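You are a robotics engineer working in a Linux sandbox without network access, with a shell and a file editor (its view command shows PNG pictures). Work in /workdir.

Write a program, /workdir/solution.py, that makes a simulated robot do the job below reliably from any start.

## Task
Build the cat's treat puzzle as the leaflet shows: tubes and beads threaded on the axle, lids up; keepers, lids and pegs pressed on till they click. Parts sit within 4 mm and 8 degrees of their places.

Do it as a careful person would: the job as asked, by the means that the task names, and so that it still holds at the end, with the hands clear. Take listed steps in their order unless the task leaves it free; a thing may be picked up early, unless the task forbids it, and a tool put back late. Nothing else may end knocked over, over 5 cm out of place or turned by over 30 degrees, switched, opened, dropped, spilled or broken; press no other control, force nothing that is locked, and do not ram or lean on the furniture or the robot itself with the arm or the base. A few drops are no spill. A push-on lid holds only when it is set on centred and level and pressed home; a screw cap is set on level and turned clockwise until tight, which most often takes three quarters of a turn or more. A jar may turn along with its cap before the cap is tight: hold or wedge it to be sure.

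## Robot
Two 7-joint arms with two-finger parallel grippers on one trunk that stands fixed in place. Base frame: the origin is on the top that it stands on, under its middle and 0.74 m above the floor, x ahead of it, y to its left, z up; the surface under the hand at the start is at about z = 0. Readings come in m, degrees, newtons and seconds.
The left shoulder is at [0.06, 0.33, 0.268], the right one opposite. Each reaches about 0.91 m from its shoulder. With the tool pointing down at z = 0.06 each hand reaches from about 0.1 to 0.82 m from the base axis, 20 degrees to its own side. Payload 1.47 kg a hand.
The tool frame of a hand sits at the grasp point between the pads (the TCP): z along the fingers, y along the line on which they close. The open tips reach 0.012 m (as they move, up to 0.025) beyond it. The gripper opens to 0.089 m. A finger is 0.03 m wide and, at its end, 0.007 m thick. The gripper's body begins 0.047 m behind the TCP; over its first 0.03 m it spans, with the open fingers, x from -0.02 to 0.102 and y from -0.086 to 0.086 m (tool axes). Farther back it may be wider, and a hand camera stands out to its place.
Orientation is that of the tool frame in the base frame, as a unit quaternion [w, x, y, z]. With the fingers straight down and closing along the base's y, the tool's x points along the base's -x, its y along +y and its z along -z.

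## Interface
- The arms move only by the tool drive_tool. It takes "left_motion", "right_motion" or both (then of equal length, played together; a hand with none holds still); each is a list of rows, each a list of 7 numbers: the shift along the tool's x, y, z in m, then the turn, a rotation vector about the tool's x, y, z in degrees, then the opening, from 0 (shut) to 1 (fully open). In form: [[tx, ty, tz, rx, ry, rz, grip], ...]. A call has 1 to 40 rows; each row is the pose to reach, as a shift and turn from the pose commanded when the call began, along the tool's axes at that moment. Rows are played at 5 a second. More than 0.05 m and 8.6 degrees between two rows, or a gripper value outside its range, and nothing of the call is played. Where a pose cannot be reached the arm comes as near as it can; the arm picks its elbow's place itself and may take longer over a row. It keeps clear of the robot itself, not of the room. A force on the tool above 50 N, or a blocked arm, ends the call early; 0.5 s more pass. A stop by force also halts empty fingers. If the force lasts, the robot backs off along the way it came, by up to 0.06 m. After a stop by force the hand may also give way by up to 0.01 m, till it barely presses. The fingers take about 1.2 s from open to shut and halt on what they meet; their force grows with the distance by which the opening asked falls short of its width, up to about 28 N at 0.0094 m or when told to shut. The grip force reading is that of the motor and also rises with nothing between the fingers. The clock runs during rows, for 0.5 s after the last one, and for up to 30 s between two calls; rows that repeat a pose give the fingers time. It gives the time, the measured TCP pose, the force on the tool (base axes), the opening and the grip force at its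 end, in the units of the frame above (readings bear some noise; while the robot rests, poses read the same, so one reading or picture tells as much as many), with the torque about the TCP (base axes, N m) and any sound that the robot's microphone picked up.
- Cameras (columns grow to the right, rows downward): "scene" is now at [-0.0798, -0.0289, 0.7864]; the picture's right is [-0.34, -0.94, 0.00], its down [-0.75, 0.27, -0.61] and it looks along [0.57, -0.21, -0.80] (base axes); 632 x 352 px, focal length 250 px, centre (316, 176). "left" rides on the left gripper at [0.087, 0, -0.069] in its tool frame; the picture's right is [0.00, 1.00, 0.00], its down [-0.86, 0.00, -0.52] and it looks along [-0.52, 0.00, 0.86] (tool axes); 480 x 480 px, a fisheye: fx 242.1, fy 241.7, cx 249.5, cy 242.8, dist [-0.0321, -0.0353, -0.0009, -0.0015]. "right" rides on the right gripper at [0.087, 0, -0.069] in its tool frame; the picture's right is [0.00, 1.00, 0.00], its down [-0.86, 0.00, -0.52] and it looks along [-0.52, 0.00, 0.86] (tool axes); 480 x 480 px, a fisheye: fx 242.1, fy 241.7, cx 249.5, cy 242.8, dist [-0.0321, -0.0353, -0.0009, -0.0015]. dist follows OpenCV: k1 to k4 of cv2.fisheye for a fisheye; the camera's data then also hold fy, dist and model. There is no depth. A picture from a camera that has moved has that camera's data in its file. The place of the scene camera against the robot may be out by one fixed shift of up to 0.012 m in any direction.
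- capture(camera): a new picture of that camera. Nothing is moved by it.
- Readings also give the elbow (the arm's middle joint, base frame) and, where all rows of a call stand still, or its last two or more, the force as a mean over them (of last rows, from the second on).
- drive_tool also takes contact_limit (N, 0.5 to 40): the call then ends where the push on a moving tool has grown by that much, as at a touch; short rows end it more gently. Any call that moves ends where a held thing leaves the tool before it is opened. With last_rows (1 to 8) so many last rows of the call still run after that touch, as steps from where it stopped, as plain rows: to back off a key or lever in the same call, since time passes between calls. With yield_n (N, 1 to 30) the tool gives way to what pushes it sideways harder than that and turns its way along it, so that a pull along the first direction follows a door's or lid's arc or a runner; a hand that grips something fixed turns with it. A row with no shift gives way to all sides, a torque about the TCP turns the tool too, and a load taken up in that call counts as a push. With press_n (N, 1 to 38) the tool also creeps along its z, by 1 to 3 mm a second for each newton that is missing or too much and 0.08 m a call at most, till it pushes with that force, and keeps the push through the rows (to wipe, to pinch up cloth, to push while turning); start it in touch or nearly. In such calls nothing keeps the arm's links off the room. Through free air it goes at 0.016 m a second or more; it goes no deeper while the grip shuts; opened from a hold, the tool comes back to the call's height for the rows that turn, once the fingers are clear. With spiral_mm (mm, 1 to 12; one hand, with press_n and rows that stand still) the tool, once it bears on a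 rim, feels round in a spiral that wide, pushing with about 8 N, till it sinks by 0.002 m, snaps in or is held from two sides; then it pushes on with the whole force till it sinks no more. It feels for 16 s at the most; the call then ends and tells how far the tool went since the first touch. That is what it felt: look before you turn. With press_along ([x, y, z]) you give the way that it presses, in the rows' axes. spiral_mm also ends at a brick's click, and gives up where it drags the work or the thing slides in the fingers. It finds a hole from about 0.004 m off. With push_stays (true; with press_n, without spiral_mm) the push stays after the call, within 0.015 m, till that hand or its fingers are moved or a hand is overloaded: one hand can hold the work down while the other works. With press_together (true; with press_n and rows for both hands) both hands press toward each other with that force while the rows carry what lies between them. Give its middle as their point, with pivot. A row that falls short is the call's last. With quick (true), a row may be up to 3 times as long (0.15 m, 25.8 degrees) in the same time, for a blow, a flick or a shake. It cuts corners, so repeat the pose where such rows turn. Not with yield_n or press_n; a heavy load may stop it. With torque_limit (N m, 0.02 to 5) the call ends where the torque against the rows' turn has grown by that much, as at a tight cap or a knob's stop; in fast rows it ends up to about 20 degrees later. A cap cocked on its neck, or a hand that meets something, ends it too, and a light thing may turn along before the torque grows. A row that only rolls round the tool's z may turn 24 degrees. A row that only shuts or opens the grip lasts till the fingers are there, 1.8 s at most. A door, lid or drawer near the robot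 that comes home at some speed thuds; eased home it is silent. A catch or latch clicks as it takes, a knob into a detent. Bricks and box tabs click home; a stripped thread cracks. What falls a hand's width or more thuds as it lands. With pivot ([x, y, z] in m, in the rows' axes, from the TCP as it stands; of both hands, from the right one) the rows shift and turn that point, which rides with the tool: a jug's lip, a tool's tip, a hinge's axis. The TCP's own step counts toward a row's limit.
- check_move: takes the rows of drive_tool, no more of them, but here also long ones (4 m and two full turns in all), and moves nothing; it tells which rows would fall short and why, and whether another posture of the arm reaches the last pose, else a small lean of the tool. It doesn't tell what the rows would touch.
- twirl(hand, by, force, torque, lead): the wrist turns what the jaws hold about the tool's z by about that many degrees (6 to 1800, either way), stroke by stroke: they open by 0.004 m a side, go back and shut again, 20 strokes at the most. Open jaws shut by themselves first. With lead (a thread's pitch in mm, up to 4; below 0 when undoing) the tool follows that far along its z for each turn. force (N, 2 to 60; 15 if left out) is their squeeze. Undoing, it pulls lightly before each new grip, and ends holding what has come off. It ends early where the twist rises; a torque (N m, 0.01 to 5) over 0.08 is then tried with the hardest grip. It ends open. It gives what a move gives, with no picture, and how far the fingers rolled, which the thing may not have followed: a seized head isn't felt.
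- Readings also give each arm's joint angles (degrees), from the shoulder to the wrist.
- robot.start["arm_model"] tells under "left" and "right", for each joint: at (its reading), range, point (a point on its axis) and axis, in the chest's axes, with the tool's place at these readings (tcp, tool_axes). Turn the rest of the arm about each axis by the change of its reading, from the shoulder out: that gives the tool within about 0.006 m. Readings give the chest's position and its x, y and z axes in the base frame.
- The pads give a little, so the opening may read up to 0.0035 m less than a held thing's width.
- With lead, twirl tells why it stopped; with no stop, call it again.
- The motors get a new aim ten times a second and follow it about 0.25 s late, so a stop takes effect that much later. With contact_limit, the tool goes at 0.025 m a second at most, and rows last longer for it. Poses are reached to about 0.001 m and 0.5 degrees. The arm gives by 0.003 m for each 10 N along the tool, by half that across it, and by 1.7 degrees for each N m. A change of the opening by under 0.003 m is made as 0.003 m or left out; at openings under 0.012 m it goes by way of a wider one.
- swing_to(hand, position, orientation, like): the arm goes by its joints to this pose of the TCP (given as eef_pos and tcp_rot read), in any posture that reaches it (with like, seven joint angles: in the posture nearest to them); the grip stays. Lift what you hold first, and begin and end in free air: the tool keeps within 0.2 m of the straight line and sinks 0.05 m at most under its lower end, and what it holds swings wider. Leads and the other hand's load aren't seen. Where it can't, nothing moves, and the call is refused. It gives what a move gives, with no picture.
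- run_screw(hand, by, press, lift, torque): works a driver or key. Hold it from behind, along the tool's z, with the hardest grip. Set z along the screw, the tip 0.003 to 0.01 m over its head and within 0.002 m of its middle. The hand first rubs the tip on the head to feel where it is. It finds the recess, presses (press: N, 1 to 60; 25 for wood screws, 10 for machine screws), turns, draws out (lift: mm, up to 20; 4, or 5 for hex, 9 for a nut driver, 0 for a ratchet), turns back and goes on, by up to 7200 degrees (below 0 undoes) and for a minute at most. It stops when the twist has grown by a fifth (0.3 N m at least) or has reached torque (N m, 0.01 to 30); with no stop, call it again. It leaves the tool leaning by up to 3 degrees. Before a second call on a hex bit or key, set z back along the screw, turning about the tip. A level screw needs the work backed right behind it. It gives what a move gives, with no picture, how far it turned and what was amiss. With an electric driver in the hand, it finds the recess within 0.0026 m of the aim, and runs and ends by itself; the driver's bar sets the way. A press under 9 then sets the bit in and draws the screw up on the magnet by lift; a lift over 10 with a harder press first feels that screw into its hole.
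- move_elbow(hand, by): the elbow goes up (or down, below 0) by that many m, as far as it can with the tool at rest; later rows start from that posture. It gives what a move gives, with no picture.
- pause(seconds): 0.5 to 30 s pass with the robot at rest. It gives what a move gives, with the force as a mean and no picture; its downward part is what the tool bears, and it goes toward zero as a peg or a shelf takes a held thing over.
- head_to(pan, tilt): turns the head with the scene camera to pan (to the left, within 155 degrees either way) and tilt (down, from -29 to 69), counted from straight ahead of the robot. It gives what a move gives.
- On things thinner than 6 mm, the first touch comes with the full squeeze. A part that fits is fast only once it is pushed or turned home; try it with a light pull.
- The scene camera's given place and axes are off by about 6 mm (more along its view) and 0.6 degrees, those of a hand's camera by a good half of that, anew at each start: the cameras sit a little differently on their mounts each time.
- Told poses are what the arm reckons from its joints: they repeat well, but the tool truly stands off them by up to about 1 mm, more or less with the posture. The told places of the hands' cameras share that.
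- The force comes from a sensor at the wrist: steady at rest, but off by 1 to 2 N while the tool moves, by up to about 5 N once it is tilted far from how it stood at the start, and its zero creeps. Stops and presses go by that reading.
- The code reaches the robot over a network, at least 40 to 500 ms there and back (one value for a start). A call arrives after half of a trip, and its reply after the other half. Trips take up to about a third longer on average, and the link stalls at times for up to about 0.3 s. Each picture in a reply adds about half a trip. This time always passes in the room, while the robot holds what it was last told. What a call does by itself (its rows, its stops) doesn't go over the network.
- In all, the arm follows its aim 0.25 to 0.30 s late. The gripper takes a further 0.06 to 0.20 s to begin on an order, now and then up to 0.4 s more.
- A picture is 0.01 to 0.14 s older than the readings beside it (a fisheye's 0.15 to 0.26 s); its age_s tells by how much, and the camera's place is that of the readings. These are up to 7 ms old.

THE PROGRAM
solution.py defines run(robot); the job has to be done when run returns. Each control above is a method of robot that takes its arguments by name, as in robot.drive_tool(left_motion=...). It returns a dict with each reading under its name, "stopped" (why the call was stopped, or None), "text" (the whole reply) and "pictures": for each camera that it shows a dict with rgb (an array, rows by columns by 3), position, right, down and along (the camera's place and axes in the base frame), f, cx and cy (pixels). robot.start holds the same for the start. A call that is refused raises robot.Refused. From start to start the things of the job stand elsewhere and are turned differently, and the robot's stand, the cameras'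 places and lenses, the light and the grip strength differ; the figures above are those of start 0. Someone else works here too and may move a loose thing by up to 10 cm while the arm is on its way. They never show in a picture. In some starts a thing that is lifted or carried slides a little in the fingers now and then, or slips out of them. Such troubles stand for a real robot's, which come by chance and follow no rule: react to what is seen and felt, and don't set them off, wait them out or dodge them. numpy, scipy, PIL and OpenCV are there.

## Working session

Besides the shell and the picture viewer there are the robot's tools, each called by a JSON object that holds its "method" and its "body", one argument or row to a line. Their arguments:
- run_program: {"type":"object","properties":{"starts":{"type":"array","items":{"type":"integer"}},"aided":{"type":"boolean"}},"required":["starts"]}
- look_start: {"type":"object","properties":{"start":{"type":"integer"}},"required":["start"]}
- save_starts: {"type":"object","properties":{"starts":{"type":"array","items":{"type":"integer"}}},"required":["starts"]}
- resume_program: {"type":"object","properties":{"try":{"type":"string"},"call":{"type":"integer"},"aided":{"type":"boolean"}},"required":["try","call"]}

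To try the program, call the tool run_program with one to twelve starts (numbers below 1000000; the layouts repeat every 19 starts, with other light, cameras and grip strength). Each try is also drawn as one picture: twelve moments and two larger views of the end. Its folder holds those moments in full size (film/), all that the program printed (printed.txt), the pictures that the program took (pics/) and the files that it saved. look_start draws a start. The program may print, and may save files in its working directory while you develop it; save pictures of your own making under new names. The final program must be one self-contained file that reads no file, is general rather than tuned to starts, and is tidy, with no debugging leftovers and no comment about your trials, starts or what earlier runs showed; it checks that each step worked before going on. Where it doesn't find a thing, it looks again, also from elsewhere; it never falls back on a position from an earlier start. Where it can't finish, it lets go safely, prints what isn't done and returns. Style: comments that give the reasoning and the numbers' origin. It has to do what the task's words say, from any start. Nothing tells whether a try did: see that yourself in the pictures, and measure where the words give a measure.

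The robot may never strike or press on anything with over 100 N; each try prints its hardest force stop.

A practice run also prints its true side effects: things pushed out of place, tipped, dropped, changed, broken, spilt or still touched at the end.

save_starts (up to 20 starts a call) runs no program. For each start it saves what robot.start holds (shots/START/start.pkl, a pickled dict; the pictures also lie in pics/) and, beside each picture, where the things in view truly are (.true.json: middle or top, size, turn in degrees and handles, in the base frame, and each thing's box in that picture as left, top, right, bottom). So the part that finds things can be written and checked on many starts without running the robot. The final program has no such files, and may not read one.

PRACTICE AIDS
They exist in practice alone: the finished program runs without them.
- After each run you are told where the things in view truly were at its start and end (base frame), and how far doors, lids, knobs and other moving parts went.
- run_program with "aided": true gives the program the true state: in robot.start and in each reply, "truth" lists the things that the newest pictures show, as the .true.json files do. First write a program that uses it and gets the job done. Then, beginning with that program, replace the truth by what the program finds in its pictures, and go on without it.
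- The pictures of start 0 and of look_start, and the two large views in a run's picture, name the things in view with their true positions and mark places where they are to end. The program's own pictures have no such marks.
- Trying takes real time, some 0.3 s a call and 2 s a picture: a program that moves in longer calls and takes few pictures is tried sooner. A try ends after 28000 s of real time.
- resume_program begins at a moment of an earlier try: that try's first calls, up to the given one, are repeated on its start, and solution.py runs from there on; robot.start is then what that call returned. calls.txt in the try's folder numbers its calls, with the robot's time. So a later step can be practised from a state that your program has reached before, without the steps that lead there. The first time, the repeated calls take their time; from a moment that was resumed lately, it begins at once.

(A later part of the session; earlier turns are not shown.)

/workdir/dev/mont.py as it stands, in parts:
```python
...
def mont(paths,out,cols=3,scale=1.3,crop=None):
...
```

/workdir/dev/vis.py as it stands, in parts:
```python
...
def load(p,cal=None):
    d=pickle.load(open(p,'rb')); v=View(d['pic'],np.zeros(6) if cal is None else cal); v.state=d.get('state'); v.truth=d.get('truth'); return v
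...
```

```bash
cd /workdir/dev; cat motion.py; echo -------; cat dbg.py; echo -------; cat vis.py; echo ------; cat mont.py; echo -----; cat e4.py
```

```text
# ---------------------------------------------------------------- the hands

FULL_OPENING = 0.0887
DOWN = np.diag([1.0, -1.0, -1.0])


def tool(p, yaw, pitch=0.0):
    """A hand pointing down, its camera side towards yaw; pitch leans the fingers away from the camera."""
    return Pose(p, turn(Z, yaw) @ turn(Y, pitch) @ DOWN)


def heading(pose):
    """The yaw of tool(), read from the line on which the fingers close."""
    return np.degrees(np.arctan2(pose.R[0, 1], -pose.R[1, 1]))


class Hand:
    def __init__(self, robot, side):
        self.robot, self.side = robot, side
        self.model = robot.start["arm_model"][side]
        self.chest = np.array(robot.start["chest position"])
        self.mount = np.zeros(6)
        self.read(robot.start)
        self.opening = min(self.width, FULL_OPENING)

    def read(self, reply):
        w, *xyz = reply[self.side + "_tcp_rot"]
        self.pose = Pose(reply[self.side + "_eef_pos"], Rotation.from_quat([*xyz, w]).as_matrix())
        self.force = np.array(reply[self.side + "_wrist_force"])
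        self.moment = np.array(reply[self.side + "_moment"])
        self.width = reply[self.side + "_gripper_width"]
        self.joints = np.array(reply[self.side + "_joint angles"])
        self.reply = reply
        return reply

    def picture(self):
        return View(self.robot.capture(camera=self.side)["pictures"][self.side], self.mount)

    def kinematics(self, joints):
        """The tool's pose, and each joint's point and axis, at these joint angles."""
        chain, points, axes = Pose(self.chest), [], []
        for point, axis, by in zip(self.model["point"], self.model["axis"], joints - self.model["at"]):
            points.append(chain * point)
            axes.append(chain.R @ axis)
            spin = turn(unit(np.array(axis)), by)
            chain = chain * Pose(point - spin @ point, spin)
        hand = Pose(self.model["tcp"], nearest_rotation(np.array(self.model["tool_axes"]).T))
        return chain * hand, np.array(points), np.array(axes)

    def elbow_up(self, goal):
        """Joint angles for goal with the elbow high (third joint straight), and how far they miss it."""
        joints = np.array([0.0, 10, 0, 90, 0, 80, 0])
        low, high = np.array(self.model["range"]).T
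        moving = [0, 1, 3, 4, 5, 6]
        for _ in range(60):
            pose, points, axes = self.kinematics(joints)
            miss = np.r_[goal.p - pose.p, 0.3 * Rotation.from_matrix(goal.R @ pose.R.T).as_rotvec()]
            if np.linalg.norm(miss) < 1e-4:
                break
            rates = np.r_[np.cross(axes, pose.p - points).T, 0.3 * axes.T][:, moving]
            step = np.linalg.solve(rates.T @ rates + 2e-4 * np.eye(6), rates.T @ miss)
            joints[moving] += np.degrees(step) * min(1, 0.3 / abs(step).max())
            joints = np.clip(joints, low, high)
        return joints, np.linalg.norm(miss)

    def swing(self, goal):
        x, y, z, w = Rotation.from_matrix(goal.R).as_quat()
        self.read(self.robot.swing_to(hand=self.side, position=goal.p.tolist(), orientation=[w, x, y, z],
                                      like=self.elbow_up(goal)[0].tolist()))

    def rows(self, goals, step):
        """Rows through the goals. Yaw never goes by way of 180 degrees, where the wrist's range ends."""
        rows, last, back = [], self.pose, self.pose.inverse()
        for goal in goals:
            a, b = heading(last), heading(goal)
            lean = Rotation.from_matrix(turn(Z, -b) @ goal.R @ last.R.T @ turn(Z, a)).as_rotvec(degrees=True)
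            swept = np.hypot(b - a + lean[2], np.linalg.norm(lean[:2]))
            count = int(max(1, np.ceil(np.linalg.norm(goal.p - last.p) / step), np.ceil(swept / 8)))
            for k in np.arange(1, count + 1) / count:
                R = turn(Z, a + (b - a) * k) @ turn(lean, k) @ turn(Z, -a) @ last.R
                row = back * Pose(last.p + (goal.p - last.p) * k, R)
                rows.append([*row.p, *Rotation.from_matrix(row.R).as_rotvec(degrees=True), self.opening / FULL_OPENING])
            last = goal
        return np.array(rows).tolist()

    def drive(self, rows, **options):
        return self.read(self.robot.drive_tool(**{self.side + "_motion": rows}, **options))

    def move(self, *goals, step=0.045, **options):
        rows = self.rows(goals, step)
        if len(rows) > 39 and len(goals) > 1:
            self.move(*goals[:-1], step=step, **options)
            return self.move(goals[-1], step=step, **options)
        return self.drive(rows + rows[-1:], **options)

    def grip(self, opening):
        self.opening = opening
        self.drive([[0, 0, 0, 0, 0, 0, opening / FULL_OPENING]] * 2)
-------

import pickle, time as _t
np.set_printoptions(precision=4,suppress=True,linewidth=200)
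def snap(h,name):
    r=h.robot.capture(camera=h.side); pic=r['pictures'][h.side]
    pickle.dump({'pic':pic,'truth':r.get('truth'),'state':{'p':h.pose.p,'R':h.pose.R,'w':h.width}},open(name+'.pkl','wb'))
    return View(pic,h.mount)
def say(h,label,goal=None):
    e='' if goal is None else f"err {np.round((h.pose.p-goal.p)*1000,1)} {np.round(Rotation.from_matrix(h.pose.R@goal.R.T).as_rotvec(degrees=True),1)}"
    extra={k:v for k,v in h.reply.items() if not k.startswith(('left_','right_','chest','head','left j','right j')) and k not in('text','pictures','truth','arm_model') and v is not None}
    print(label,h.side[0],h.pose.p,e,'F',h.force,'M',h.moment,'w',h.width,'J',h.joints.round(0),extra)
CAMP=np.array([0.087,0,-0.069]); CAMA=unit(np.array([-0.52,0,0.855]))
def lookpose(tgt,dist,yaw,pitch):
    R=tool((0,0,0),yaw,pitch).R
    return Pose(np.array(tgt)-R@CAMA*dist-R@CAMP,R)
def tip(w): return np.sqrt(0.055**2-(w/2-0.0089)**2)-0.030
def settle(h,g):
    h.move(g); h.move(g)
def weigh(h,label):
    h.read(h.robot.pause(seconds=1.0)); say(h,label)
def steps(h,d,n,stop=30):
    f0=h.force.copy()
    for i in range(n):
        row=[*map(float,h.pose.R.T@np.array(d)),0,0,0,h.opening/FULL_OPENING]
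        h.drive([row,row,row]); say(h,f' step{i}')
        if np.linalg.norm(h.force-f0)>stop or h.reply['stopped']: break
-------
from core import *
import pickle
np.set_printoptions(precision=4,suppress=True,linewidth=170)
def load(p,cal=None):
    d=pickle.load(open(p,'rb')); v=View(d['pic'],np.zeros(6) if cal is None else cal); v.state=d.get('state'); v.truth=d.get('truth'); return v
def plane(s,o,ex,ey,w,h,res):
    a,b=np.meshgrid(np.arange(-w/2,w/2,res),np.arange(-h/2,h/2,res))
    uv=s.project(np.array(o)+a[...,None]*np.array(ex)+b[...,None]*np.array(ey)).astype(np.float32)
    return cv2.remap(s.rgb,uv[...,0],uv[...,1],cv2.INTER_CUBIC).clip(0,255).astype(np.uint8)
def grid(im,w,h,res,step=0.005):
    im=im[:,:,::-1].copy(); o=im.copy()
    for k in range(-int(w/2/step),int(w/2/step)+1):
        x=int(round((k*step+w/2)/res)); cv2.line(o,(x,0),(x,im.shape[0]),(255,255,0) if k else (0,0,255),1)
        if k%2==0:
            for q in(im,o): cv2.putText(q,str(int(round(k*step*1000))),(x+2,12),0,0.4,(0,0,255),1)
    for k in range(-int(h/2/step),int(h/2/step)+1):
        y=int(round((k*step+h/2)/res)); cv2.line(o,(0,y),(im.shape[1],y),(255,255,0) if k else (0,0,255),1)
        if k%2==0:
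            for q in(im,o): cv2.putText(q,str(int(round(k*step*1000))),(2,y-2),0,0.4,(0,0,255),1)
    return cv2.addWeighted(im,0.7,o,0.3,0)
def tile(ims,cols,out=None):
    H=max(i.shape[0] for i in ims); W=max(i.shape[1] for i in ims)
    ims=[cv2.copyMakeBorder(i,0,H-i.shape[0],0,W-i.shape[1],0) for i in ims]
    while len(ims)%cols: ims.append(ims[0]*0)
    im=np.vstack([np.hstack(ims[i:i+cols]) for i in range(0,len(ims),cols)])
    if out: cv2.imwrite(out,im)
    return im
def overlay(v,items,size=600,edges=3,margin=12,label='',wire=False):
    px=np.vstack([p.outline(v,q)[1] for p,q in items]+[np.zeros((0,2))])
    if len(px)==0: px=np.array([[0,0],[479,479]])
    lo,hi=px.min(0)-margin,px.max(0)+margin; c=(lo+hi)/2; s=size/max(hi-lo)
    M=np.array([[s,0,size/2-s*c[0]],[0,s,size/2-s*c[1]]])
    im=cv2.warpAffine(v.rgb,M,(size,size),flags=cv2.INTER_CUBIC).clip(0,255).astype(np.uint8)[:,:,::-1].copy()
    T=lambda u:tuple(np.round((u*s+M[:,2])*8).astype(int))
    for p,q in items:
        for u in p.outline(v,q)[1]: cv2.circle(im,T(u),10,(255,0,255),-1,cv2.LINE_AA,3)
        if edges:
            for u in p.edges(v,q,edges)[1]: cv2.circle(im,T(u),8,(0,255,0),-1,cv2.LINE_AA,3)
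    cv2.putText(im,label,(5,18),0,0.55,(0,255,255),2)
    return im
def joint(obs,make,x0,sig,reaches=(8,4,2.5,2.5),verbose=True):
    """obs: list of (view,key); make(x)->(dict key->(part,pose), fn view->mount)"""
    x=np.array(x0,float); sig=np.array(sig,float)
    for reach in reaches:
        D,mt=make(x)
        for v,k in obs: v.mount=mt(v)
        E=[D[k][0].edges(v,D[k][1],reach) for v,k in obs]
        def res(u):
            D2,mt=make(x+u*sig); out=[]
            for (v,k),e in zip(obs,E):
                v.mount=mt(v); out.append(misfit(v,v.eye,D2[k][1],e))
            return np.concatenate(out+[u*0.3])
        s=least_squares(res,np.zeros(len(x)),loss='soft_l1',f_scale=0.3); r=res(s.x); x=x+s.x*sig
        if verbose: print(reach,len(r),sum(e[3] for e in E),'med',np.median(abs(r)).round(3))
    return x,np.sqrt(np.diag(np.linalg.inv(s.jac.T@s.jac)))*0.3*sig
------
import pickle,sys,cv2,numpy as np
def load(p): return pickle.load(open(p,'rb'))
def mont(paths,out,cols=3,scale=1.3,crop=None):
    ims=[]
    for p in paths:
        im=load(p)['pic']['rgb'][:,:,::-1].copy() if p.endswith('.pkl') else cv2.imread(p)
        if crop: im=im[crop[1]:crop[3],crop[0]:crop[2]]
        im=cv2.resize(im,None,fx=scale,fy=scale,interpolation=cv2.INTER_CUBIC)
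        cv2.putText(im,p.split('/')[-1][:-4],(5,20),0,0.6,(0,255,255),2); ims.append(im)
    H=max(i.shape[0] for i in ims); W=max(i.shape[1] for i in ims)
    ims=[cv2.copyMakeBorder(i,0,H-i.shape[0],0,W-i.shape[1],0) for i in ims]
    while len(ims)%cols: ims.append(ims[0]*0)
    cv2.imwrite(out,np.vstack([np.hstack(ims[i:i+cols]) for i in range(0,len(ims),cols)]))
-----
def run(robot):
    L,R=Hand(robot,'left'),Hand(robot,'right')
    L.swing(tool([0.42,0.22,0.28],0)); R.swing(tool([0.50,-0.40,0.28],0))
    B=standing([0.5416,-0.2251,0],108.44)
    by=B.yaw-90
    # plate height by touch with shut fingers
    R.grip(0); p=B*[0,0,0.06]; settle(R,tool(p,by)); R.move(tool(p-[0,0,.03],by),contact_limit=3); say(R,'plate'); print(R.reply['text']); steps(R,[0,0,-.001],3)
    R.move(tool(p+[0,0,.1],by)); p=np.array([0.6,-0.40,0.05]); settle(R,tool(p,by)); R.move(tool(p-[0,0,.035],by),contact_limit=3); say(R,'table'); steps(R,[0,0,-.001],3)
    R.move(tool(p+[0,0,.2],by))
    for (x,y),s in(((0.4537,-0.6432),-1),((0.5335,-0.6372),1)):
        R.grip(0.04); R.move(tool([x,y,0.22],4)); settle(R,tool([x,y,0.128],4)); weigh(R,'before'); R.grip(0); say(R,'grip')
        R.move(tool([x,y,0.20],4),step=0.02); weigh(R,'lifted'); 
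        p=B*[s*.1155,.05,0]
        R.move(tool([x,y,0.29],4),tool([*p[:2],0.29],by)); settle(R,tool([*p[:2],0.166],by)); snap(R,f'upin{s}'); say(R,'over')
        R.move(tool([*p[:2],0.12],by),contact_limit=4); say(R,'touch'); steps(R,[0,0,-.002],8,20); snap(R,f'upseat{s}')
        R.grip(0.04); say(R,'let go'); R.move(tool([*p[:2],0.25],by))
    # peg
    R.grip(0.04); x,y=0.4354,-0.5184; R.move(tool([x,y,0.2],4)); settle(R,tool([x,y,0.040],4)); weigh(R,'before'); R.grip(0); say(R,'grip')
    R.move(tool([x,y,0.22],4)); weigh(R,'peg'); p=B*[-.120,-.068,0]
    R.move(tool([*p[:2],0.22],by)); settle(R,tool([*p[:2],0.062],by)); snap(R,'pegin')
    R.move(tool([*p[:2],0.04],by),contact_limit=3); say(R,'touch'); steps(R,[0,0,-.0015],12,36); snap(R,'pegseat')
    R.grip(0.04); R.move(tool([*p[:2],0.25],by))
    # axle by its end
    A=standing([0.548,0.026,0.023],5)
    p=A*[-.1175+.014-.015,0,0]
    L.grip(0.03); L.move(tool([*p[:2],0.2],5)); snap(L,'ax0'); settle(L,tool([*p[:2],0.036],5)); snap(L,'ax1'); weigh(L,'before'); L.grip(0); say(L,'grip'); snap(L,'ax2')
    L.move(tool([*p[:2],0.06],5),step=0.01); weigh(L,'axle'); snap(L,'ax3')
    L.move(tool([*p[:2],0.2],5),step=0.02); weigh(L,'axle'); snap(L,'ax4')
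```

View /workdir/start0/pics/000_scene.png

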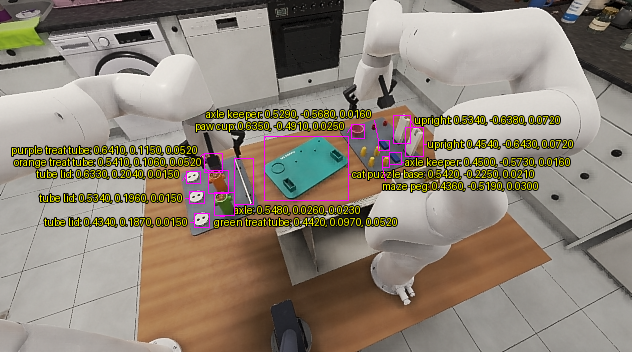

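```bash
cd /workdir/dev; ls ../runs ../runs/00[3-6]_start0 ../v | head -150; cat ../shots/0/*.true.json 2>/dev/null | head -5; ls ../shots/0 ../shots/0/pics; python3 -c "
import json
print(json.dumps(json.load(open('/workdir/shots/0/pics/000_scene.true.json')))[:3000])"
```

```text
../runs:
002_start1
003_start0
004_start0
005_start0
006_start0

../runs/003_start0:
calls.txt
film
film.png
leaf0.pkl
leaf1.pkl
pics
printed.txt
scene1.pkl
solution.py

../runs/004_start0:
axle.pkl
base0.pkl
base1.pkl
base2.pkl
bead.pkl
bead2.pkl
calls.txt
film
film.png
l0.pkl
lid.pkl
peg.pkl
pics
printed.txt
r0.pkl
solution.py
tube1.pkl
tube2.pkl
upr_in.pkl
upr_out.pkl
upr_top.pkl

../runs/005_start0:
calls.txt
cl0.pkl
cl1.pkl
cl2.pkl
cl3.pkl
cl4.pkl
cr0.pkl
cr1.pkl
cr2.pkl
cr3.pkl
cr4.pkl
cr5.pkl
cup1.pkl
film
film.png
kp.pkl
ml0.pkl
ml1.pkl
ml2.pkl
pics
printed.txt
ring1.pkl
sock1.pkl
sock2.pkl
solution.py
stud1.pkl
tb1.pkl
tb2.pkl
tb3.pkl
upA.pkl
upA2.pkl
upB.pkl
w0.pkl
w10.pkl
w20.pkl
w40.pkl
w60.pkl

../runs/006_start0:
ax0.pkl
ax1.pkl
ax2.pkl
ax3.pkl
ax4.pkl
calls.txt
film
film.png
pegin.pkl
pegseat.pkl
pics
printed.txt
solution.py
upin-1.pkl
upin1.pkl
upseat-1.pkl
upseat1.pkl

../v:
a.png
b.png
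../shots/0:
pics
start.pkl

../shots/0/pics:
000_left.json
000_left.png
000_left.true.json
000_right.json
000_right.png
000_right.true.json
000_scene.json
000_scene.png
000_scene.true.json
{"time_s": 0.0, "things": [{"name": "cat puzzle base", "centre": [0.542, -0.225, 0.021], "size": [0.3, 0.2, 0.041], "yaw": 108.0, "tilt": 0, "foot_top_z": [0.0, 0.041], "box": [264, 136, 348, 200]}, {"name": "upright", "centre": [0.454, -0.643, 0.072], "size": [0.016, 0.04, 0.128], "yaw": 94.0, "tilt": 0, "foot_top_z": [0.008, 0.136], "box": [405, 127, 423, 156]}, {"name": "upright", "centre": [0.534, -0.638, 0.072], "size": [0.016, 0.04, 0.128], "yaw": -86.0, "tilt": 0, "foot_top_z": [0.008, 0.136], "box": [393, 115, 410, 143]}, {"name": "axle", "centre": [0.548, 0.026, 0.023], "size": [0.235, 0.01, 0.01], "yaw": 5.0, "tilt": 0, "foot_top_z": [0.018, 0.028], "box": [234, 158, 253, 204]}, {"name": "orange treat tube", "centre": [0.541, 0.106, 0.052], "size": [0.056, 0.04, 0.088], "yaw": 95.0, "tilt": 0, "foot_top_z": [0.008, 0.096], "box": [208, 170, 228, 193]}, {"name": "green treat tube", "centre": [0.442, 0.097, 0.052], "size": [0.056, 0.04, 0.088], "yaw": 95.0, "tilt": 0, "foot_top_z": [0.008, 0.096], "box": [214, 192, 234, 215]}, {"name": "purple treat tube", "centre": [0.641, 0.115, 0.052], "size": [0.056, 0.04, 0.088], "yaw": 95.0, "tilt": 0, "foot_top_z": [0.008, 0.096], "box": [204, 153, 222, 172]}, {"name": "spacer bead", "centre": [0.644, -0.64, 0.018], "size": [0.019, 0.018, 0.019], "yaw": 94.0, "tilt": 0, "foot_top_z": [0.008, 0.027]}, {"name": "spacer bead", "centre": [0.64, -0.581, 0.018], "size": [0.019, 0.018, 0.019], "yaw": 94.0, "tilt": 0, "foot_top_z": [0.008, 0.027]}, {"name": "paw cup", "centre": [0.635, -0.491, 0.025], "size": [0.056, 0.055, 0.034], "yaw": 94.0,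 "tilt": 0, "foot_top_z": [0.008, 0.042], "box": [351, 124, 364, 138]}, {"name": "axle keeper", "centre": [0.45, -0.573, 0.016], "size": [0.023, 0.047, 0.015], "yaw": 94.0, "tilt": 0, "foot_top_z": [0.008, 0.023], "box": [389, 152, 401, 164]}, {"name": "axle keeper", "centre": [0.529, -0.568, 0.016], "size": [0.023, 0.047, 0.015], "yaw": 94.0, "tilt": 0, "foot_top_z": [0.008, 0.023], "box": [378, 140, 389, 150]}, {"name": "tube lid", "centre": [0.633, 0.204, 0.015], "size": [0.046, 0.045, 0.013], "yaw": 95.0, "tilt": 0, "foot_top_z": [0.008, 0.021], "box": [186, 171, 200, 183]}, {"name": "tube lid", "centre": [0.534, 0.196, 0.015], "size": [0.046, 0.045, 0.013], "yaw": 95.0, "tilt": 0, "foot_top_z": [0.008, 0.021], "box": [189, 191, 204, 203]}, {"name": "tube lid", "centre": [0.434, 0.187, 0.015], "size": [0.046, 0.045, 0.013], "yaw": 95.0, "tilt": 0, "foot_top_z": [0.008, 0.021], "box": [194, 213, 209, 227]}, {"name": "maze peg", "centre": [0.436, -0.519, 0.03], "size": [0.021, 0.021, 0.044], "yaw": 94.0, "tilt": 0, "foot_top_z": [0.008, 0.052], "box": [382, 156, 389, 167]}]}
```

```bash
cd /workdir/dev; python3 -c "
from mont import *
d='/workdir/runs/005_start0/'
mont([d+x+'.pkl' for x in ['cr0','cr3','sock1','upA','kp','ml0','ml1','tb1','tb2']],'/workdir/v/m.png',3,1.0)"
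```

```text
(no output)
```

View /workdir/v/m.png

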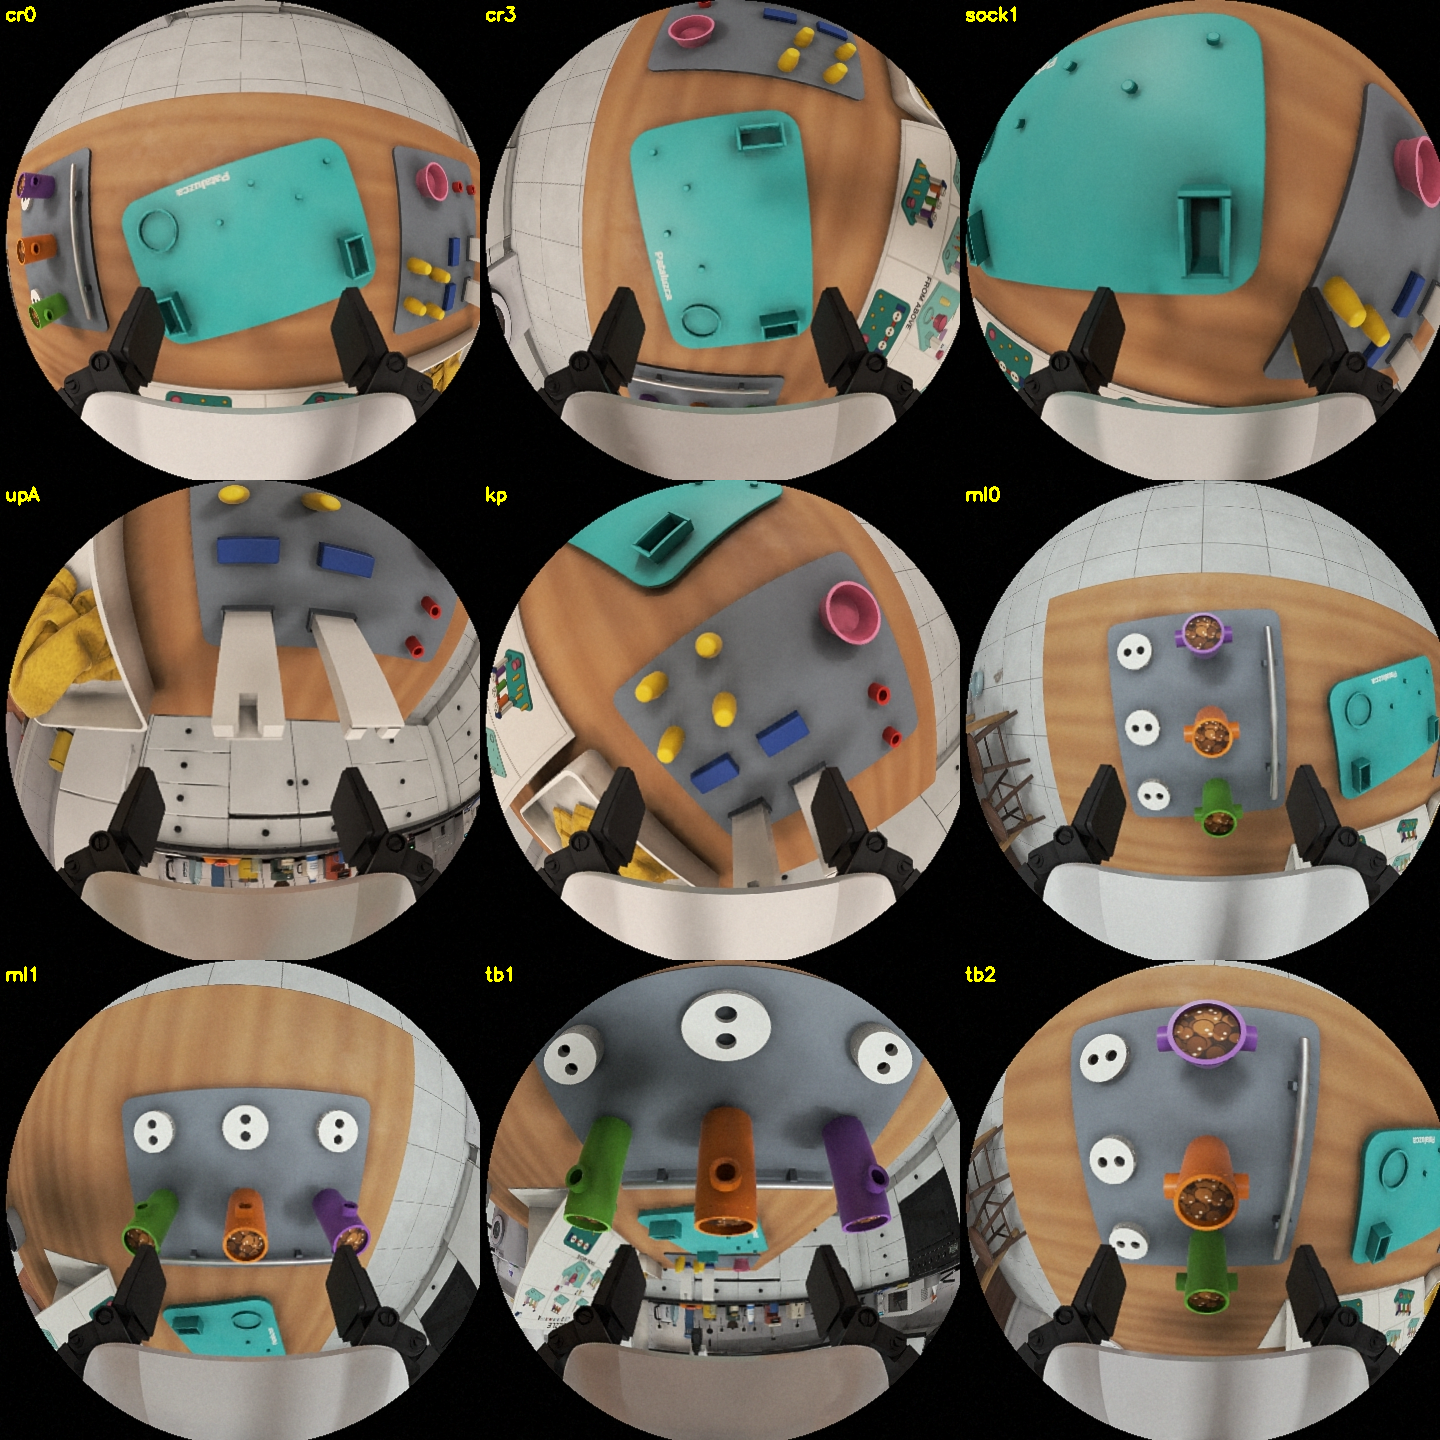

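```bash
cd /workdir/dev; python3 -c "
from mont import *
d='/workdir/runs/003_start0/'
mont([d+x+'.pkl' for x in ['leaf0','leaf1']],'/workdir/v/m.png',2,2.0)"; cat ../runs/006_start0/printed.txt | cut -c1-220 | head -90
```

```text
plate r [ 0.5408 -0.225   0.0393]  F [-0.7  0.4  2.7] M [-0.06  0.1   0.  ] w 0.0 J [ -2.  22.  14. 124.  -9.  35.   1.] {'stopped': "stopped in row 1 (right hand): the force on the tool changed by as much as was asked; 
time: 16.4
left_eef_pos: [0.4197, 0.2198, 0.2796]
left_tcp_rot: [-0.002, 1.0, -0.001, 0.001]
left_wrist_force: [-0.1, -0.1, -0.2]
left_moment: [0.02, -0.01, 0.0]
left_gripper_width: 0.0887
left_gripper_force: 0.0
left_joint angles: [15.9, -19.7, 1.1, 128.2, 0.2, 71.5, 16.8]
left_elbow: [0.012, 0.342, 0.5619]
right_eef_pos: [0.5408, -0.225, 0.0393]
right_tcp_rot: [0.001, 0.987, 0.16, 0.001]
right_wrist_force: [-0.7, 0.4, 2.7]
right_moment: [-0.06, 0.1, 0.0]
right_gripper_width: 0.0
right_gripper_force: 21.1
right_joint angles: [-1.7, 22.0, 14.1, 123.5, -9.3, 35.3, 0.7]
right_elbow: [0.2172, -0.3221, 0.5212]
right joints allow a turn about the tool's z of: [220.0, -210.0]
chest position: [0.0, 0.0, 0.2679]
chest axes: [[1.0, 0.0, 0.0], [0.0, 1.0, 0.0], [0.0, 0.0, 1.0]]
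head pan, tilt: [-19.8, 52.7]
stopped in row 1 (right hand): the force on the tool changed by as much as was asked; the commanded pose now lies on the row's line, as far along as the tool got
 step0 r [ 0.5418 -0.2254  0.0393]  F [-1.1  0.4  2.6] M [-0.1   0.05  0.01] w 0.0 J [ -2.  22.  14. 123.  -9.  35.   1.] {'time': 17.7}
 step1 r [ 0.5419 -0.2254  0.0393]  F [-1.9  0.4  5.1] M [-0.12  0.1   0.01] w 0.0 J [ -2.  22.  14. 123.  -9.  36.   1.] {'time': 19.0}
 step2 r [ 0.5419 -0.2253  0.0393]  F [-3.3  0.1  7.2] M [-0.12  0.11  0.  ] w 0.0 J [ -2.  22.  14. 123.  -9.  36.   1.] {'time': 20.3}
table r [ 0.5999 -0.4001  0.0243]  F [-0.7  0.3  1.2] M [-0.06 -0.02  0.01] w 0.0 J [-14.  31.   8. 111.  -6.  39. -22.] {'stopped': "stopped in row 1 (right hand): the force on the tool changed by as much as was asked; 
 step0 r [ 0.6001 -0.4001  0.0243]  F [-0.4  0.5  2.6] M [-0.07 -0.02  0.01] w 0.0 J [-14.  31.   8. 111.  -6.  38. -22.] {'time': 28.4}
 step1 r [ 0.6001 -0.4001  0.0243]  F [-1.9  0.7  5. ] M [-0.07  0.01 -0.01] w 0.0 J [-14.  31.   8. 111.  -6.  39. -22.] {'time': 29.7}
 step2 r [ 0.6001 -0.4001  0.0243]  F [-3.1  0.9  7. ] M [-0.09  0.04  0.02] w 0.0 J [-14.  31.   8. 111.  -6.  39. -22.] {'time': 31.0}
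before r [ 0.4543 -0.6434  0.1278]  F [0.  0.3 0.8] M [-0.06 -0.01  0.  ] w 0.04 J [-32.  13.  -6. 118.   2.  48. -44.] {'time': 41.6}
grip r [ 0.4544 -0.6435  0.1279]  F [-0.2  0.3  0.6] M [-0.08 -0.03  0.  ] w 0.0161 J [-32.  14.  -6. 118.   2.  49. -44.] {'time': 43.3}
lifted r [ 0.4532 -0.6429  0.2004]  F [-0.2  0.3 -0.4] M [-0.06 -0.03  0.  ] w 0.0161 J [-32.   8.  -7. 112.   1.  60. -43.] {'time': 46.7}
over r [ 0.5316 -0.3511  0.1664]  F [ 0.   0.2 -0.4] M [-0.04  0.    0.  ] w 0.0161 J [-12.   5.  10. 122.  -1.  53. -20.] {'time': 52.0}
touch r [ 0.5302 -0.3507  0.12  ]  F [-0.1  0.2  0.3] M [-0.06 -0.05  0.01] w 0.0161 J [-12.   8.  10. 126.  -2.  45. -19.] {'time': 55.0}
 step0 r [ 0.5306 -0.3506  0.1199]  F [-1.   0.5  4.2] M [-0.09  0.15 -0.01] w 0.0161 J [-12.   9.  10. 126.  -2.  46. -19.] {'time': 56.3}
 step1 r [ 0.5307 -0.3507  0.1197]  F [-3.   0.3  8.3] M [-0.07  0.21  0.01] w 0.0161 J [-12.   9.  10. 126.  -2.  46. -19.] {'time': 57.6}
 step2 r [ 0.5308 -0.3506  0.1197]  F [-4.4 -0.2 12.7] M [-0.14  0.39 -0.03] w 0.0161 J [-12.   9.  10. 126.  -2.  46. -19.] {'time': 58.9}
 step3 r [ 0.531  -0.3507  0.1197]  F [-6.  -0.2 16. ] M [-0.09  0.39  0.  ] w 0.0161 J [-12.   9.  10. 126.  -2.  46. -19.] {'time': 60.2}
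 step4 r [ 0.5319 -0.3509  0.1197]  F [-5.7  0.1 18.2] M [-0.05  0.31  0.07] w 0.0161 J [-12.   9.  10. 126.  -2.  46. -19.] {'time': 61.5}
 step5 r [ 0.5322 -0.3509  0.1196]  F [-6.9 -0.2 22.1] M [-0.06  0.41  0.03] w 0.0161 J [-12.   9.  10. 126.  -2.  46. -19.] {'time': 62.9}
let go r [ 0.5319 -0.3509  0.1196]  F [-0.2  0.2  0.1] M [-0.03 -0.04  0.  ] w 0.0403 J [-12.   9.  10. 126.  -2.  46. -19.] {'time': 65.3}
before r [ 0.534  -0.6369  0.1283]  F [ 0.   0.3 -0.1] M [-0.06 -0.01  0.  ] w 0.0403 J [-28.  24.  -6. 102.   2.  54. -38.] {'time': 74.6}
grip r [ 0.534  -0.6368  0.1283]  F [ 0.   0.5 -0.1] M [-0.04 -0.02  0.01] w 0.0161 J [-28.  24.  -6. 102.   2.  54. -38.] {'time': 76.5}
lifted r [ 0.5333 -0.637   0.2001]  F [ 0.4  0.1 -0.5] M [-0.02  0.05  0.  ] w 0.0161 J [-28.  19.  -6.  97.   2.  64. -38.] {'time': 79.9}
over r [ 0.4578 -0.1307  0.1664]  F [-0.1  0.1 -0.1] M [-0.02 -0.03 -0.01] w 0.0161 J [  2.  -0.  24. 128.   0.  53.   8.] {'time': 86.2}
touch r [ 0.4588 -0.1313  0.1377]  F [-0.5  0.   0.7] M [-0.03 -0.03  0.  ] w 0.0161 J [  2.   3.  24. 130.  -2.  48.  10.] {'stopped': "stopped in row 2 (right hand): the force on the tool changed by as much as was aske
 step0 r [ 0.4591 -0.1312  0.1377]  F [-1.4 -0.6  4.2] M [-0.02  0.04  0.  ] w 0.0161 J [  2.   3.  24. 130.  -2.  48.  10.] {'time': 90.1}
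 step1 r [ 0.4595 -0.1313  0.1377]  F [-2.6 -0.5  7.8] M [0.01 0.13 0.01] w 0.0161 J [  2.   3.  24. 130.  -2.  48.   9.] {'time': 91.4}
 step2 r [ 0.4594 -0.1312  0.1377]  F [-3.  -1.1 11.2] M [-0.03  0.18  0.01] w 0.0161 J [  2.   3.  24. 130.  -2.  48.  10.] {'time': 92.7}
 step3 r [ 0.4598 -0.1309  0.1377]  F [-4.6 -1.9 15.3] M [-0.09  0.28  0.02] w 0.0161 J [  2.   3.  24. 130.  -2.  48.  10.] {'time': 94.0}
 step4 r [ 0.4602 -0.1306  0.1377]  F [-5.4 -2.4 19. ] M [-0.11  0.33  0.02] w 0.0161 J [  2.   3.  24. 130.  -2.  48.  10.] {'time': 95.3}
 step5 r [ 0.4603 -0.1306  0.1377]  F [-5.3 -2.4 22. ] M [-0.11  0.36  0.02] w 0.0161 J [  2.   3.  24. 130.  -2.  48.  10.] {'time': 96.6}
let go r [ 0.4603 -0.1307  0.1377]  F [-0.1  0.3 -0.1] M [-0.05 -0.03  0.  ] w 0.0403 J [  3.   3.  24. 130.  -2.  48.  10.] {'time': 99.0}
before r [ 0.4356 -0.5185  0.0397]  F [0.  0.  0.2] M [-0.01  0.    0.  ] w 0.0403 J [-18.  11.  -8. 139.   4.  30. -34.] {'time': 108.9}
grip r [ 0.4356 -0.5185  0.0397]  F [0.1 0.4 0.5] M [-0.04  0.01  0.  ] w 0.0208 J [-18.  11.  -8. 139.   4.  30. -33.] {'time': 110.6}
peg r [ 0.4351 -0.5175  0.2205]  F [-0.3  0.4  0. ] M [-0.06 -0.06 -0.01] w 0.0208 J [-18.  -9.  -9. 128.  -2.  61. -29.] {'time': 114.2}
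touch r [ 0.6446 -0.318   0.0463]  F [-0.3 -0.1 -0.2] M [ 0.   -0.02  0.  ] w 0.0208 J [ -4.  35.   6. 100.  -4.  46. -14.] {'stopped': "stopped in row 2 (right hand): the force on the tool changed by as much as was aske
 step0 r [ 0.645  -0.3179  0.0463]  F [0.5 0.  1.4] M [-0.01 -0.05 -0.01] w 0.0208 J [ -4.  35.   6. 100.  -4.  45. -14.] {'time': 122.6}
 step1 r [ 0.6451 -0.3179  0.0463]  F [-2.2 -0.1  5.6] M [0.01 0.02 0.  ] w 0.0208 J [ -4.  35.   6. 100.  -4.  46. -14.] {'time': 124.0}
 step2 r [ 0.6455 -0.3178  0.0466]  F [-2.9 -0.2  7.4] M [ 0.01  0.06 -0.01] w 0.0208 J [ -4.  35.   6. 100.  -4.  46. -14.] {'time': 125.4}
 step3 r [ 0.6455 -0.3178  0.0466]  F [-3.1 -0.6 10. ] M [-0.01  0.07  0.02] w 0.0208 J [ -4.  35.   6. 100.  -4.  45. -14.] {'time': 126.7}
 step4 r [ 0.6457 -0.3178  0.0466]  F [-3.9 -0.6 11.8] M [ 0.01  0.12 -0.01] w 0.0208 J [ -4.  35.   6. 100.  -4.  45. -14.] {'time': 128.0}
 step5 r [ 0.6464 -0.3176  0.0464]  F [-5.5 -0.6 15. ] M [0.   0.11 0.  ] w 0.0208 J [ -4.  35.   6. 100.  -4.  45. -14.] {'time': 129.3}
 step6 r [ 0.6464 -0.3176  0.0464]  F [-5.3 -0.1 16.2] M [ 0.    0.11 -0.01] w 0.0208 J [ -4.  35.   6. 100.  -4.  45. -14.] {'time': 130.6}
 step7 r [ 0.6468 -0.3175  0.046 ]  F [-6.2  0.  19. ] M [0.   0.11 0.  ] w 0.0208 J [ -4.  35.   6. 100.  -4.  45. -14.] {'time': 131.9}
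 step8 r [ 0.6472 -0.3176  0.0457]  F [-7.5  0.  21. ] M [-0.01  0.16  0.  ] w 0.0208 J [ -4.  35.   6. 100.  -4.  45. -14.] {'time': 133.3}
 step9 r [ 0.6479 -0.3173  0.0447]  F [-7.2  0.2 21.9] M [-0.03  0.17 -0.01] w 0.0208 J [ -4.  36.   6.  99.  -4.  45. -14.] {'time': 134.6}
 step10 r [ 0.6482 -0.3173  0.0438]  F [-6.8 -0.1 22.7] M [-0.06  0.18  0.  ] w 0.0208 J [ -4.  36.   6.  99.  -4.  45. -14.] {'time': 135.9}
 step11 r [ 0.6484 -0.3172  0.0429]  F [-6.6  0.6 22.9] M [0.01 0.15 0.  ] w 0.0208 J [ -4.  36.   6.  99.  -4.  44. -14.] {'time': 137.2}
before l [0.4299 0.0156 0.0363]  F [-0.2  0.  -0.4] M [0.01 0.   0.01] w 0.0304 J [ 26.  21.  14. 125.  -9.  34.  52.] {'time': 151.1}
grip l [0.4299 0.0156 0.0362]  F [-0.2  0.3 -0.4] M [-0.03  0.01  0.  ] w 0.0096 J [ 26.  21.  14. 125.  -9.  34.  52.] {'time': 152.8}
axle l [0.4305 0.0161 0.0598]  F [-0.3  0.  -0.9] M [ 0.01  0.01 -0.01] w 0.0096 J [ 26.  18.  14. 125.  -7.  38.  51.] {'time': 156.2}
axle l [0.43   0.0147 0.1997]  F [-0.3  0.  -0.9] M [-0.01  0.02  0.  ] w 0.0096 J [ 25.   5.  16. 116.  -2.  60.  47.] {'time': 160.6}
```

View /workdir/v/m.png

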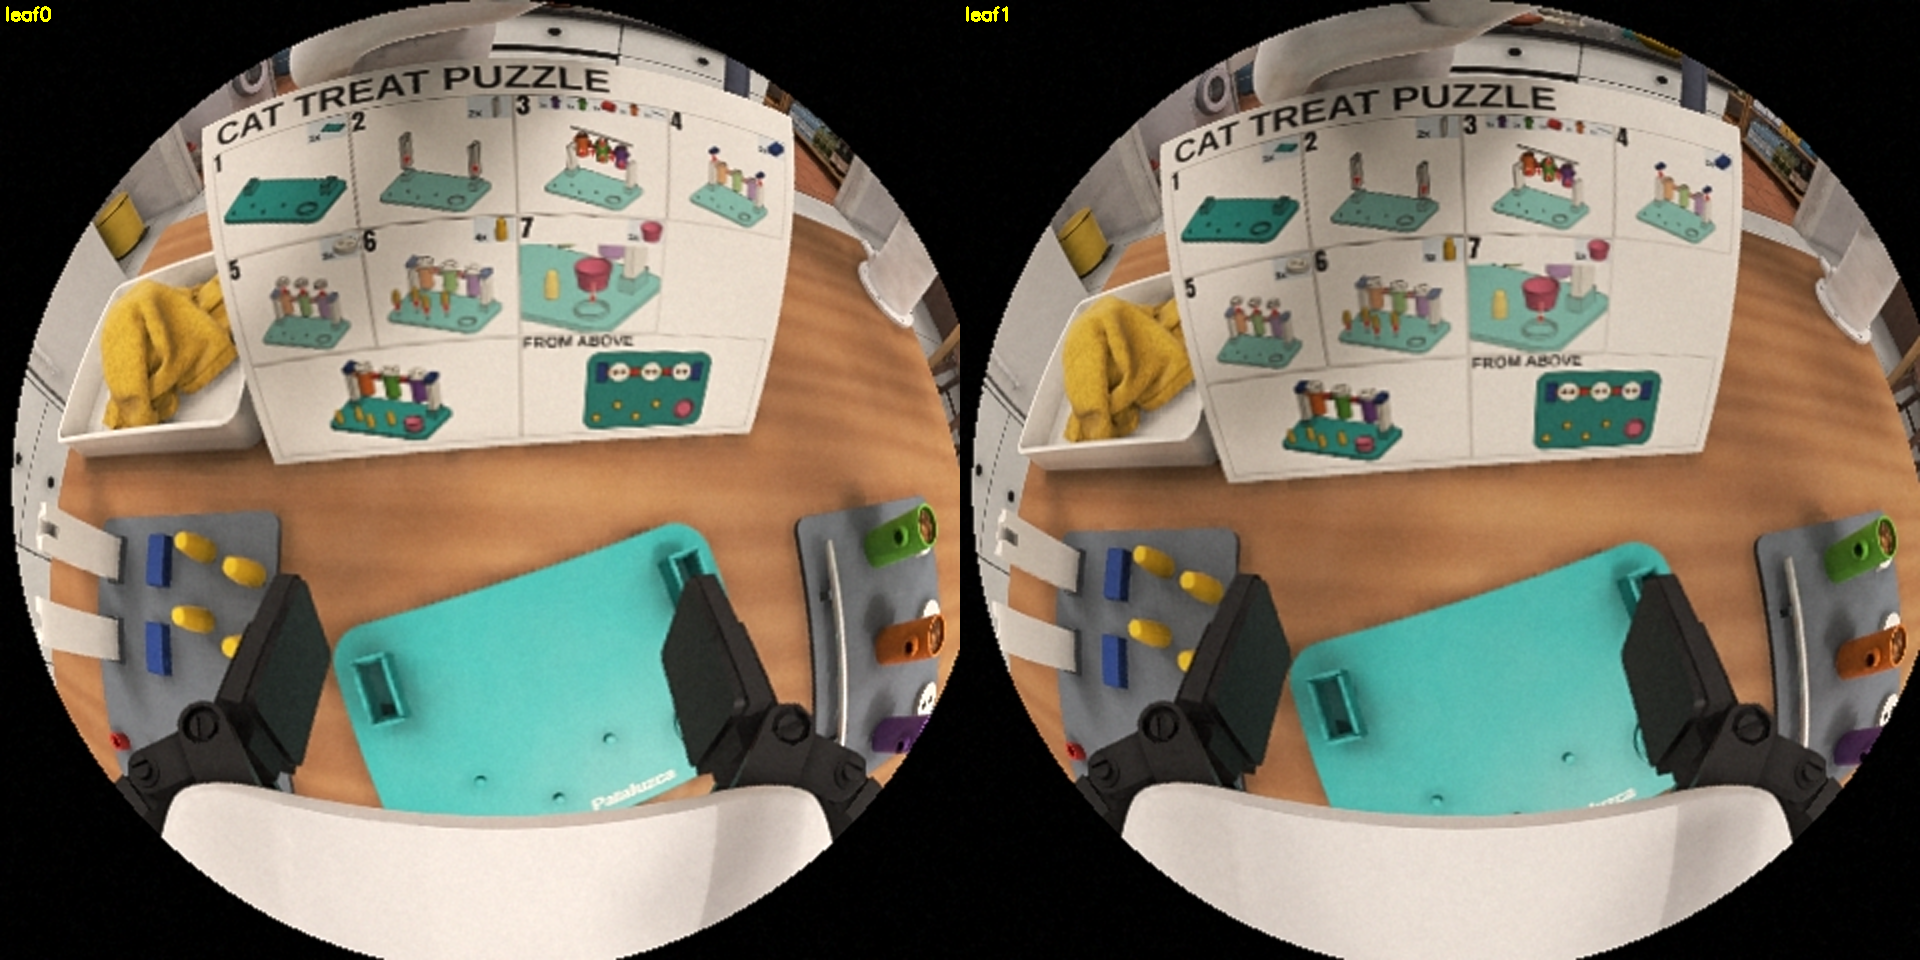

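```bash
cd /workdir/dev; cat e3.py; python3 -c "
from mont import *
d='/workdir/runs/005_start0/'; e='/workdir/runs/006_start0/'
mont([d+x+'.pkl' for x in ['w60','w20','w0','cup1','stud1']]+[e+x+'.pkl' for x in ['upin1','pegin','ax2','ax4']],'/workdir/v/m.png',3,1.2)"; python3 -c "
import pickle
s=pickle.load(open('/workdir/shots/0/start.pkl','rb')); print(s['arm_model']['right']['range']); print([k for k in s])"
```

```text
def run(robot):
    L,R=Hand(robot,'left'),Hand(robot,'right')
    L.swing(tool([0.42,0.22,0.28],0)); R.swing(tool([0.50,-0.30,0.28],0))
    def look(h,name,*a):
        g=lookpose(*a); h.move(g); say(h,name,g); snap(h,name)
    c=[0.542,-0.225,0.016]
    for i,(d,y,p) in enumerate([(.28,0,-25),(.28,100,-15),(.24,60,15),(.28,-80,-15),(.22,-40,-35),(.22,0,10)]):
        look(R,f'cr{i}',c,d,y,p)
    B=standing([0.542,-0.225,0],108.3)
    look(R,'sock1',B*[-.116,.052,.041],0.12,18,-10)
    look(R,'sock2',B*[-.116,.052,.041],0.13,-72,10)
    look(R,'stud1',B*[-.02,-.05,.02],0.115,18,20)
    look(R,'ring1',B*[.1,-.05,.02],0.125,18,10)
    R.move(tool([0.55,-0.45,0.22],0))
    look(R,'cup1',[0.635,-0.491,0.03],0.14,90,30)
    R.move(tool([0.55,-0.45,0.22],90))
    look(R,'upA',[0.454,-0.643,0.13],0.14,94,25)
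    look(R,'upA2',[0.494,-0.64,0.136],0.135,4,-5)
    look(R,'upB',[0.534,-0.638,0.13],0.14,-86,25)
    R.move(tool([0.5,-0.55,0.25],0))
    look(R,'kp',[0.49,-0.53,0.02],0.22,60,-10)
    R.move(tool([0.5,-0.55,0.25],0))
    c=[0.53,-0.16,0.016]
    for i,(d,y,p) in enumerate([(.26,0,-15),(.28,90,5),(.24,50,20),(.26,-100,-31),(.24,-50,-35)]):
        look(L,f'cl{i}',c,d,y,p)
    L.move(tool([0.5,0.05,0.25],0))
    look(L,'ml0',[0.54,0.11,0.02],0.30,0,-20)
    look(L,'ml1',[0.54,0.11,0.02],0.27,95,-5)
    look(L,'tb1',[0.541,0.106,0.08],0.15,95,35)
    look(L,'tb2',[0.541,0.106,0.096],0.14,5,0)
    look(L,'ml2',[0.54,0.11,0.02],0.27,-85,-5)
    look(L,'tb3',[0.541,0.106,0.08],0.15,-85,35)
    L.move(tool([0.5,0.1,0.25],0))
    for w in (0.06,0.04,0.02,0.01,0.0):
        L.grip(w); say(L,'grip'); snap(L,f'w{int(w*1000)}')
[[-175.0, 175.0], [-116.0, 118.0], [-175.0, 175.0], [-3.0, 181.0], [-175.0, 175.0], [-95.0, 178.0], [-175.0, 175.0]]
['stopped', 'text', 'time', 'left_eef_pos', 'left_tcp_rot', 'left_wrist_force', 'left_moment', 'left_gripper_width', 'left_gripper_force', 'left_joint angles', 'left_elbow', 'right_eef_pos', 'right_tcp_rot', 'right_wrist_force', 'right_moment', 'right_gripper_width', 'right_gripper_force', 'right_joint angles', 'right_elbow', 'chest position', 'chest axes', 'head pan, tilt', 'pictures', 'arm_model']
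```

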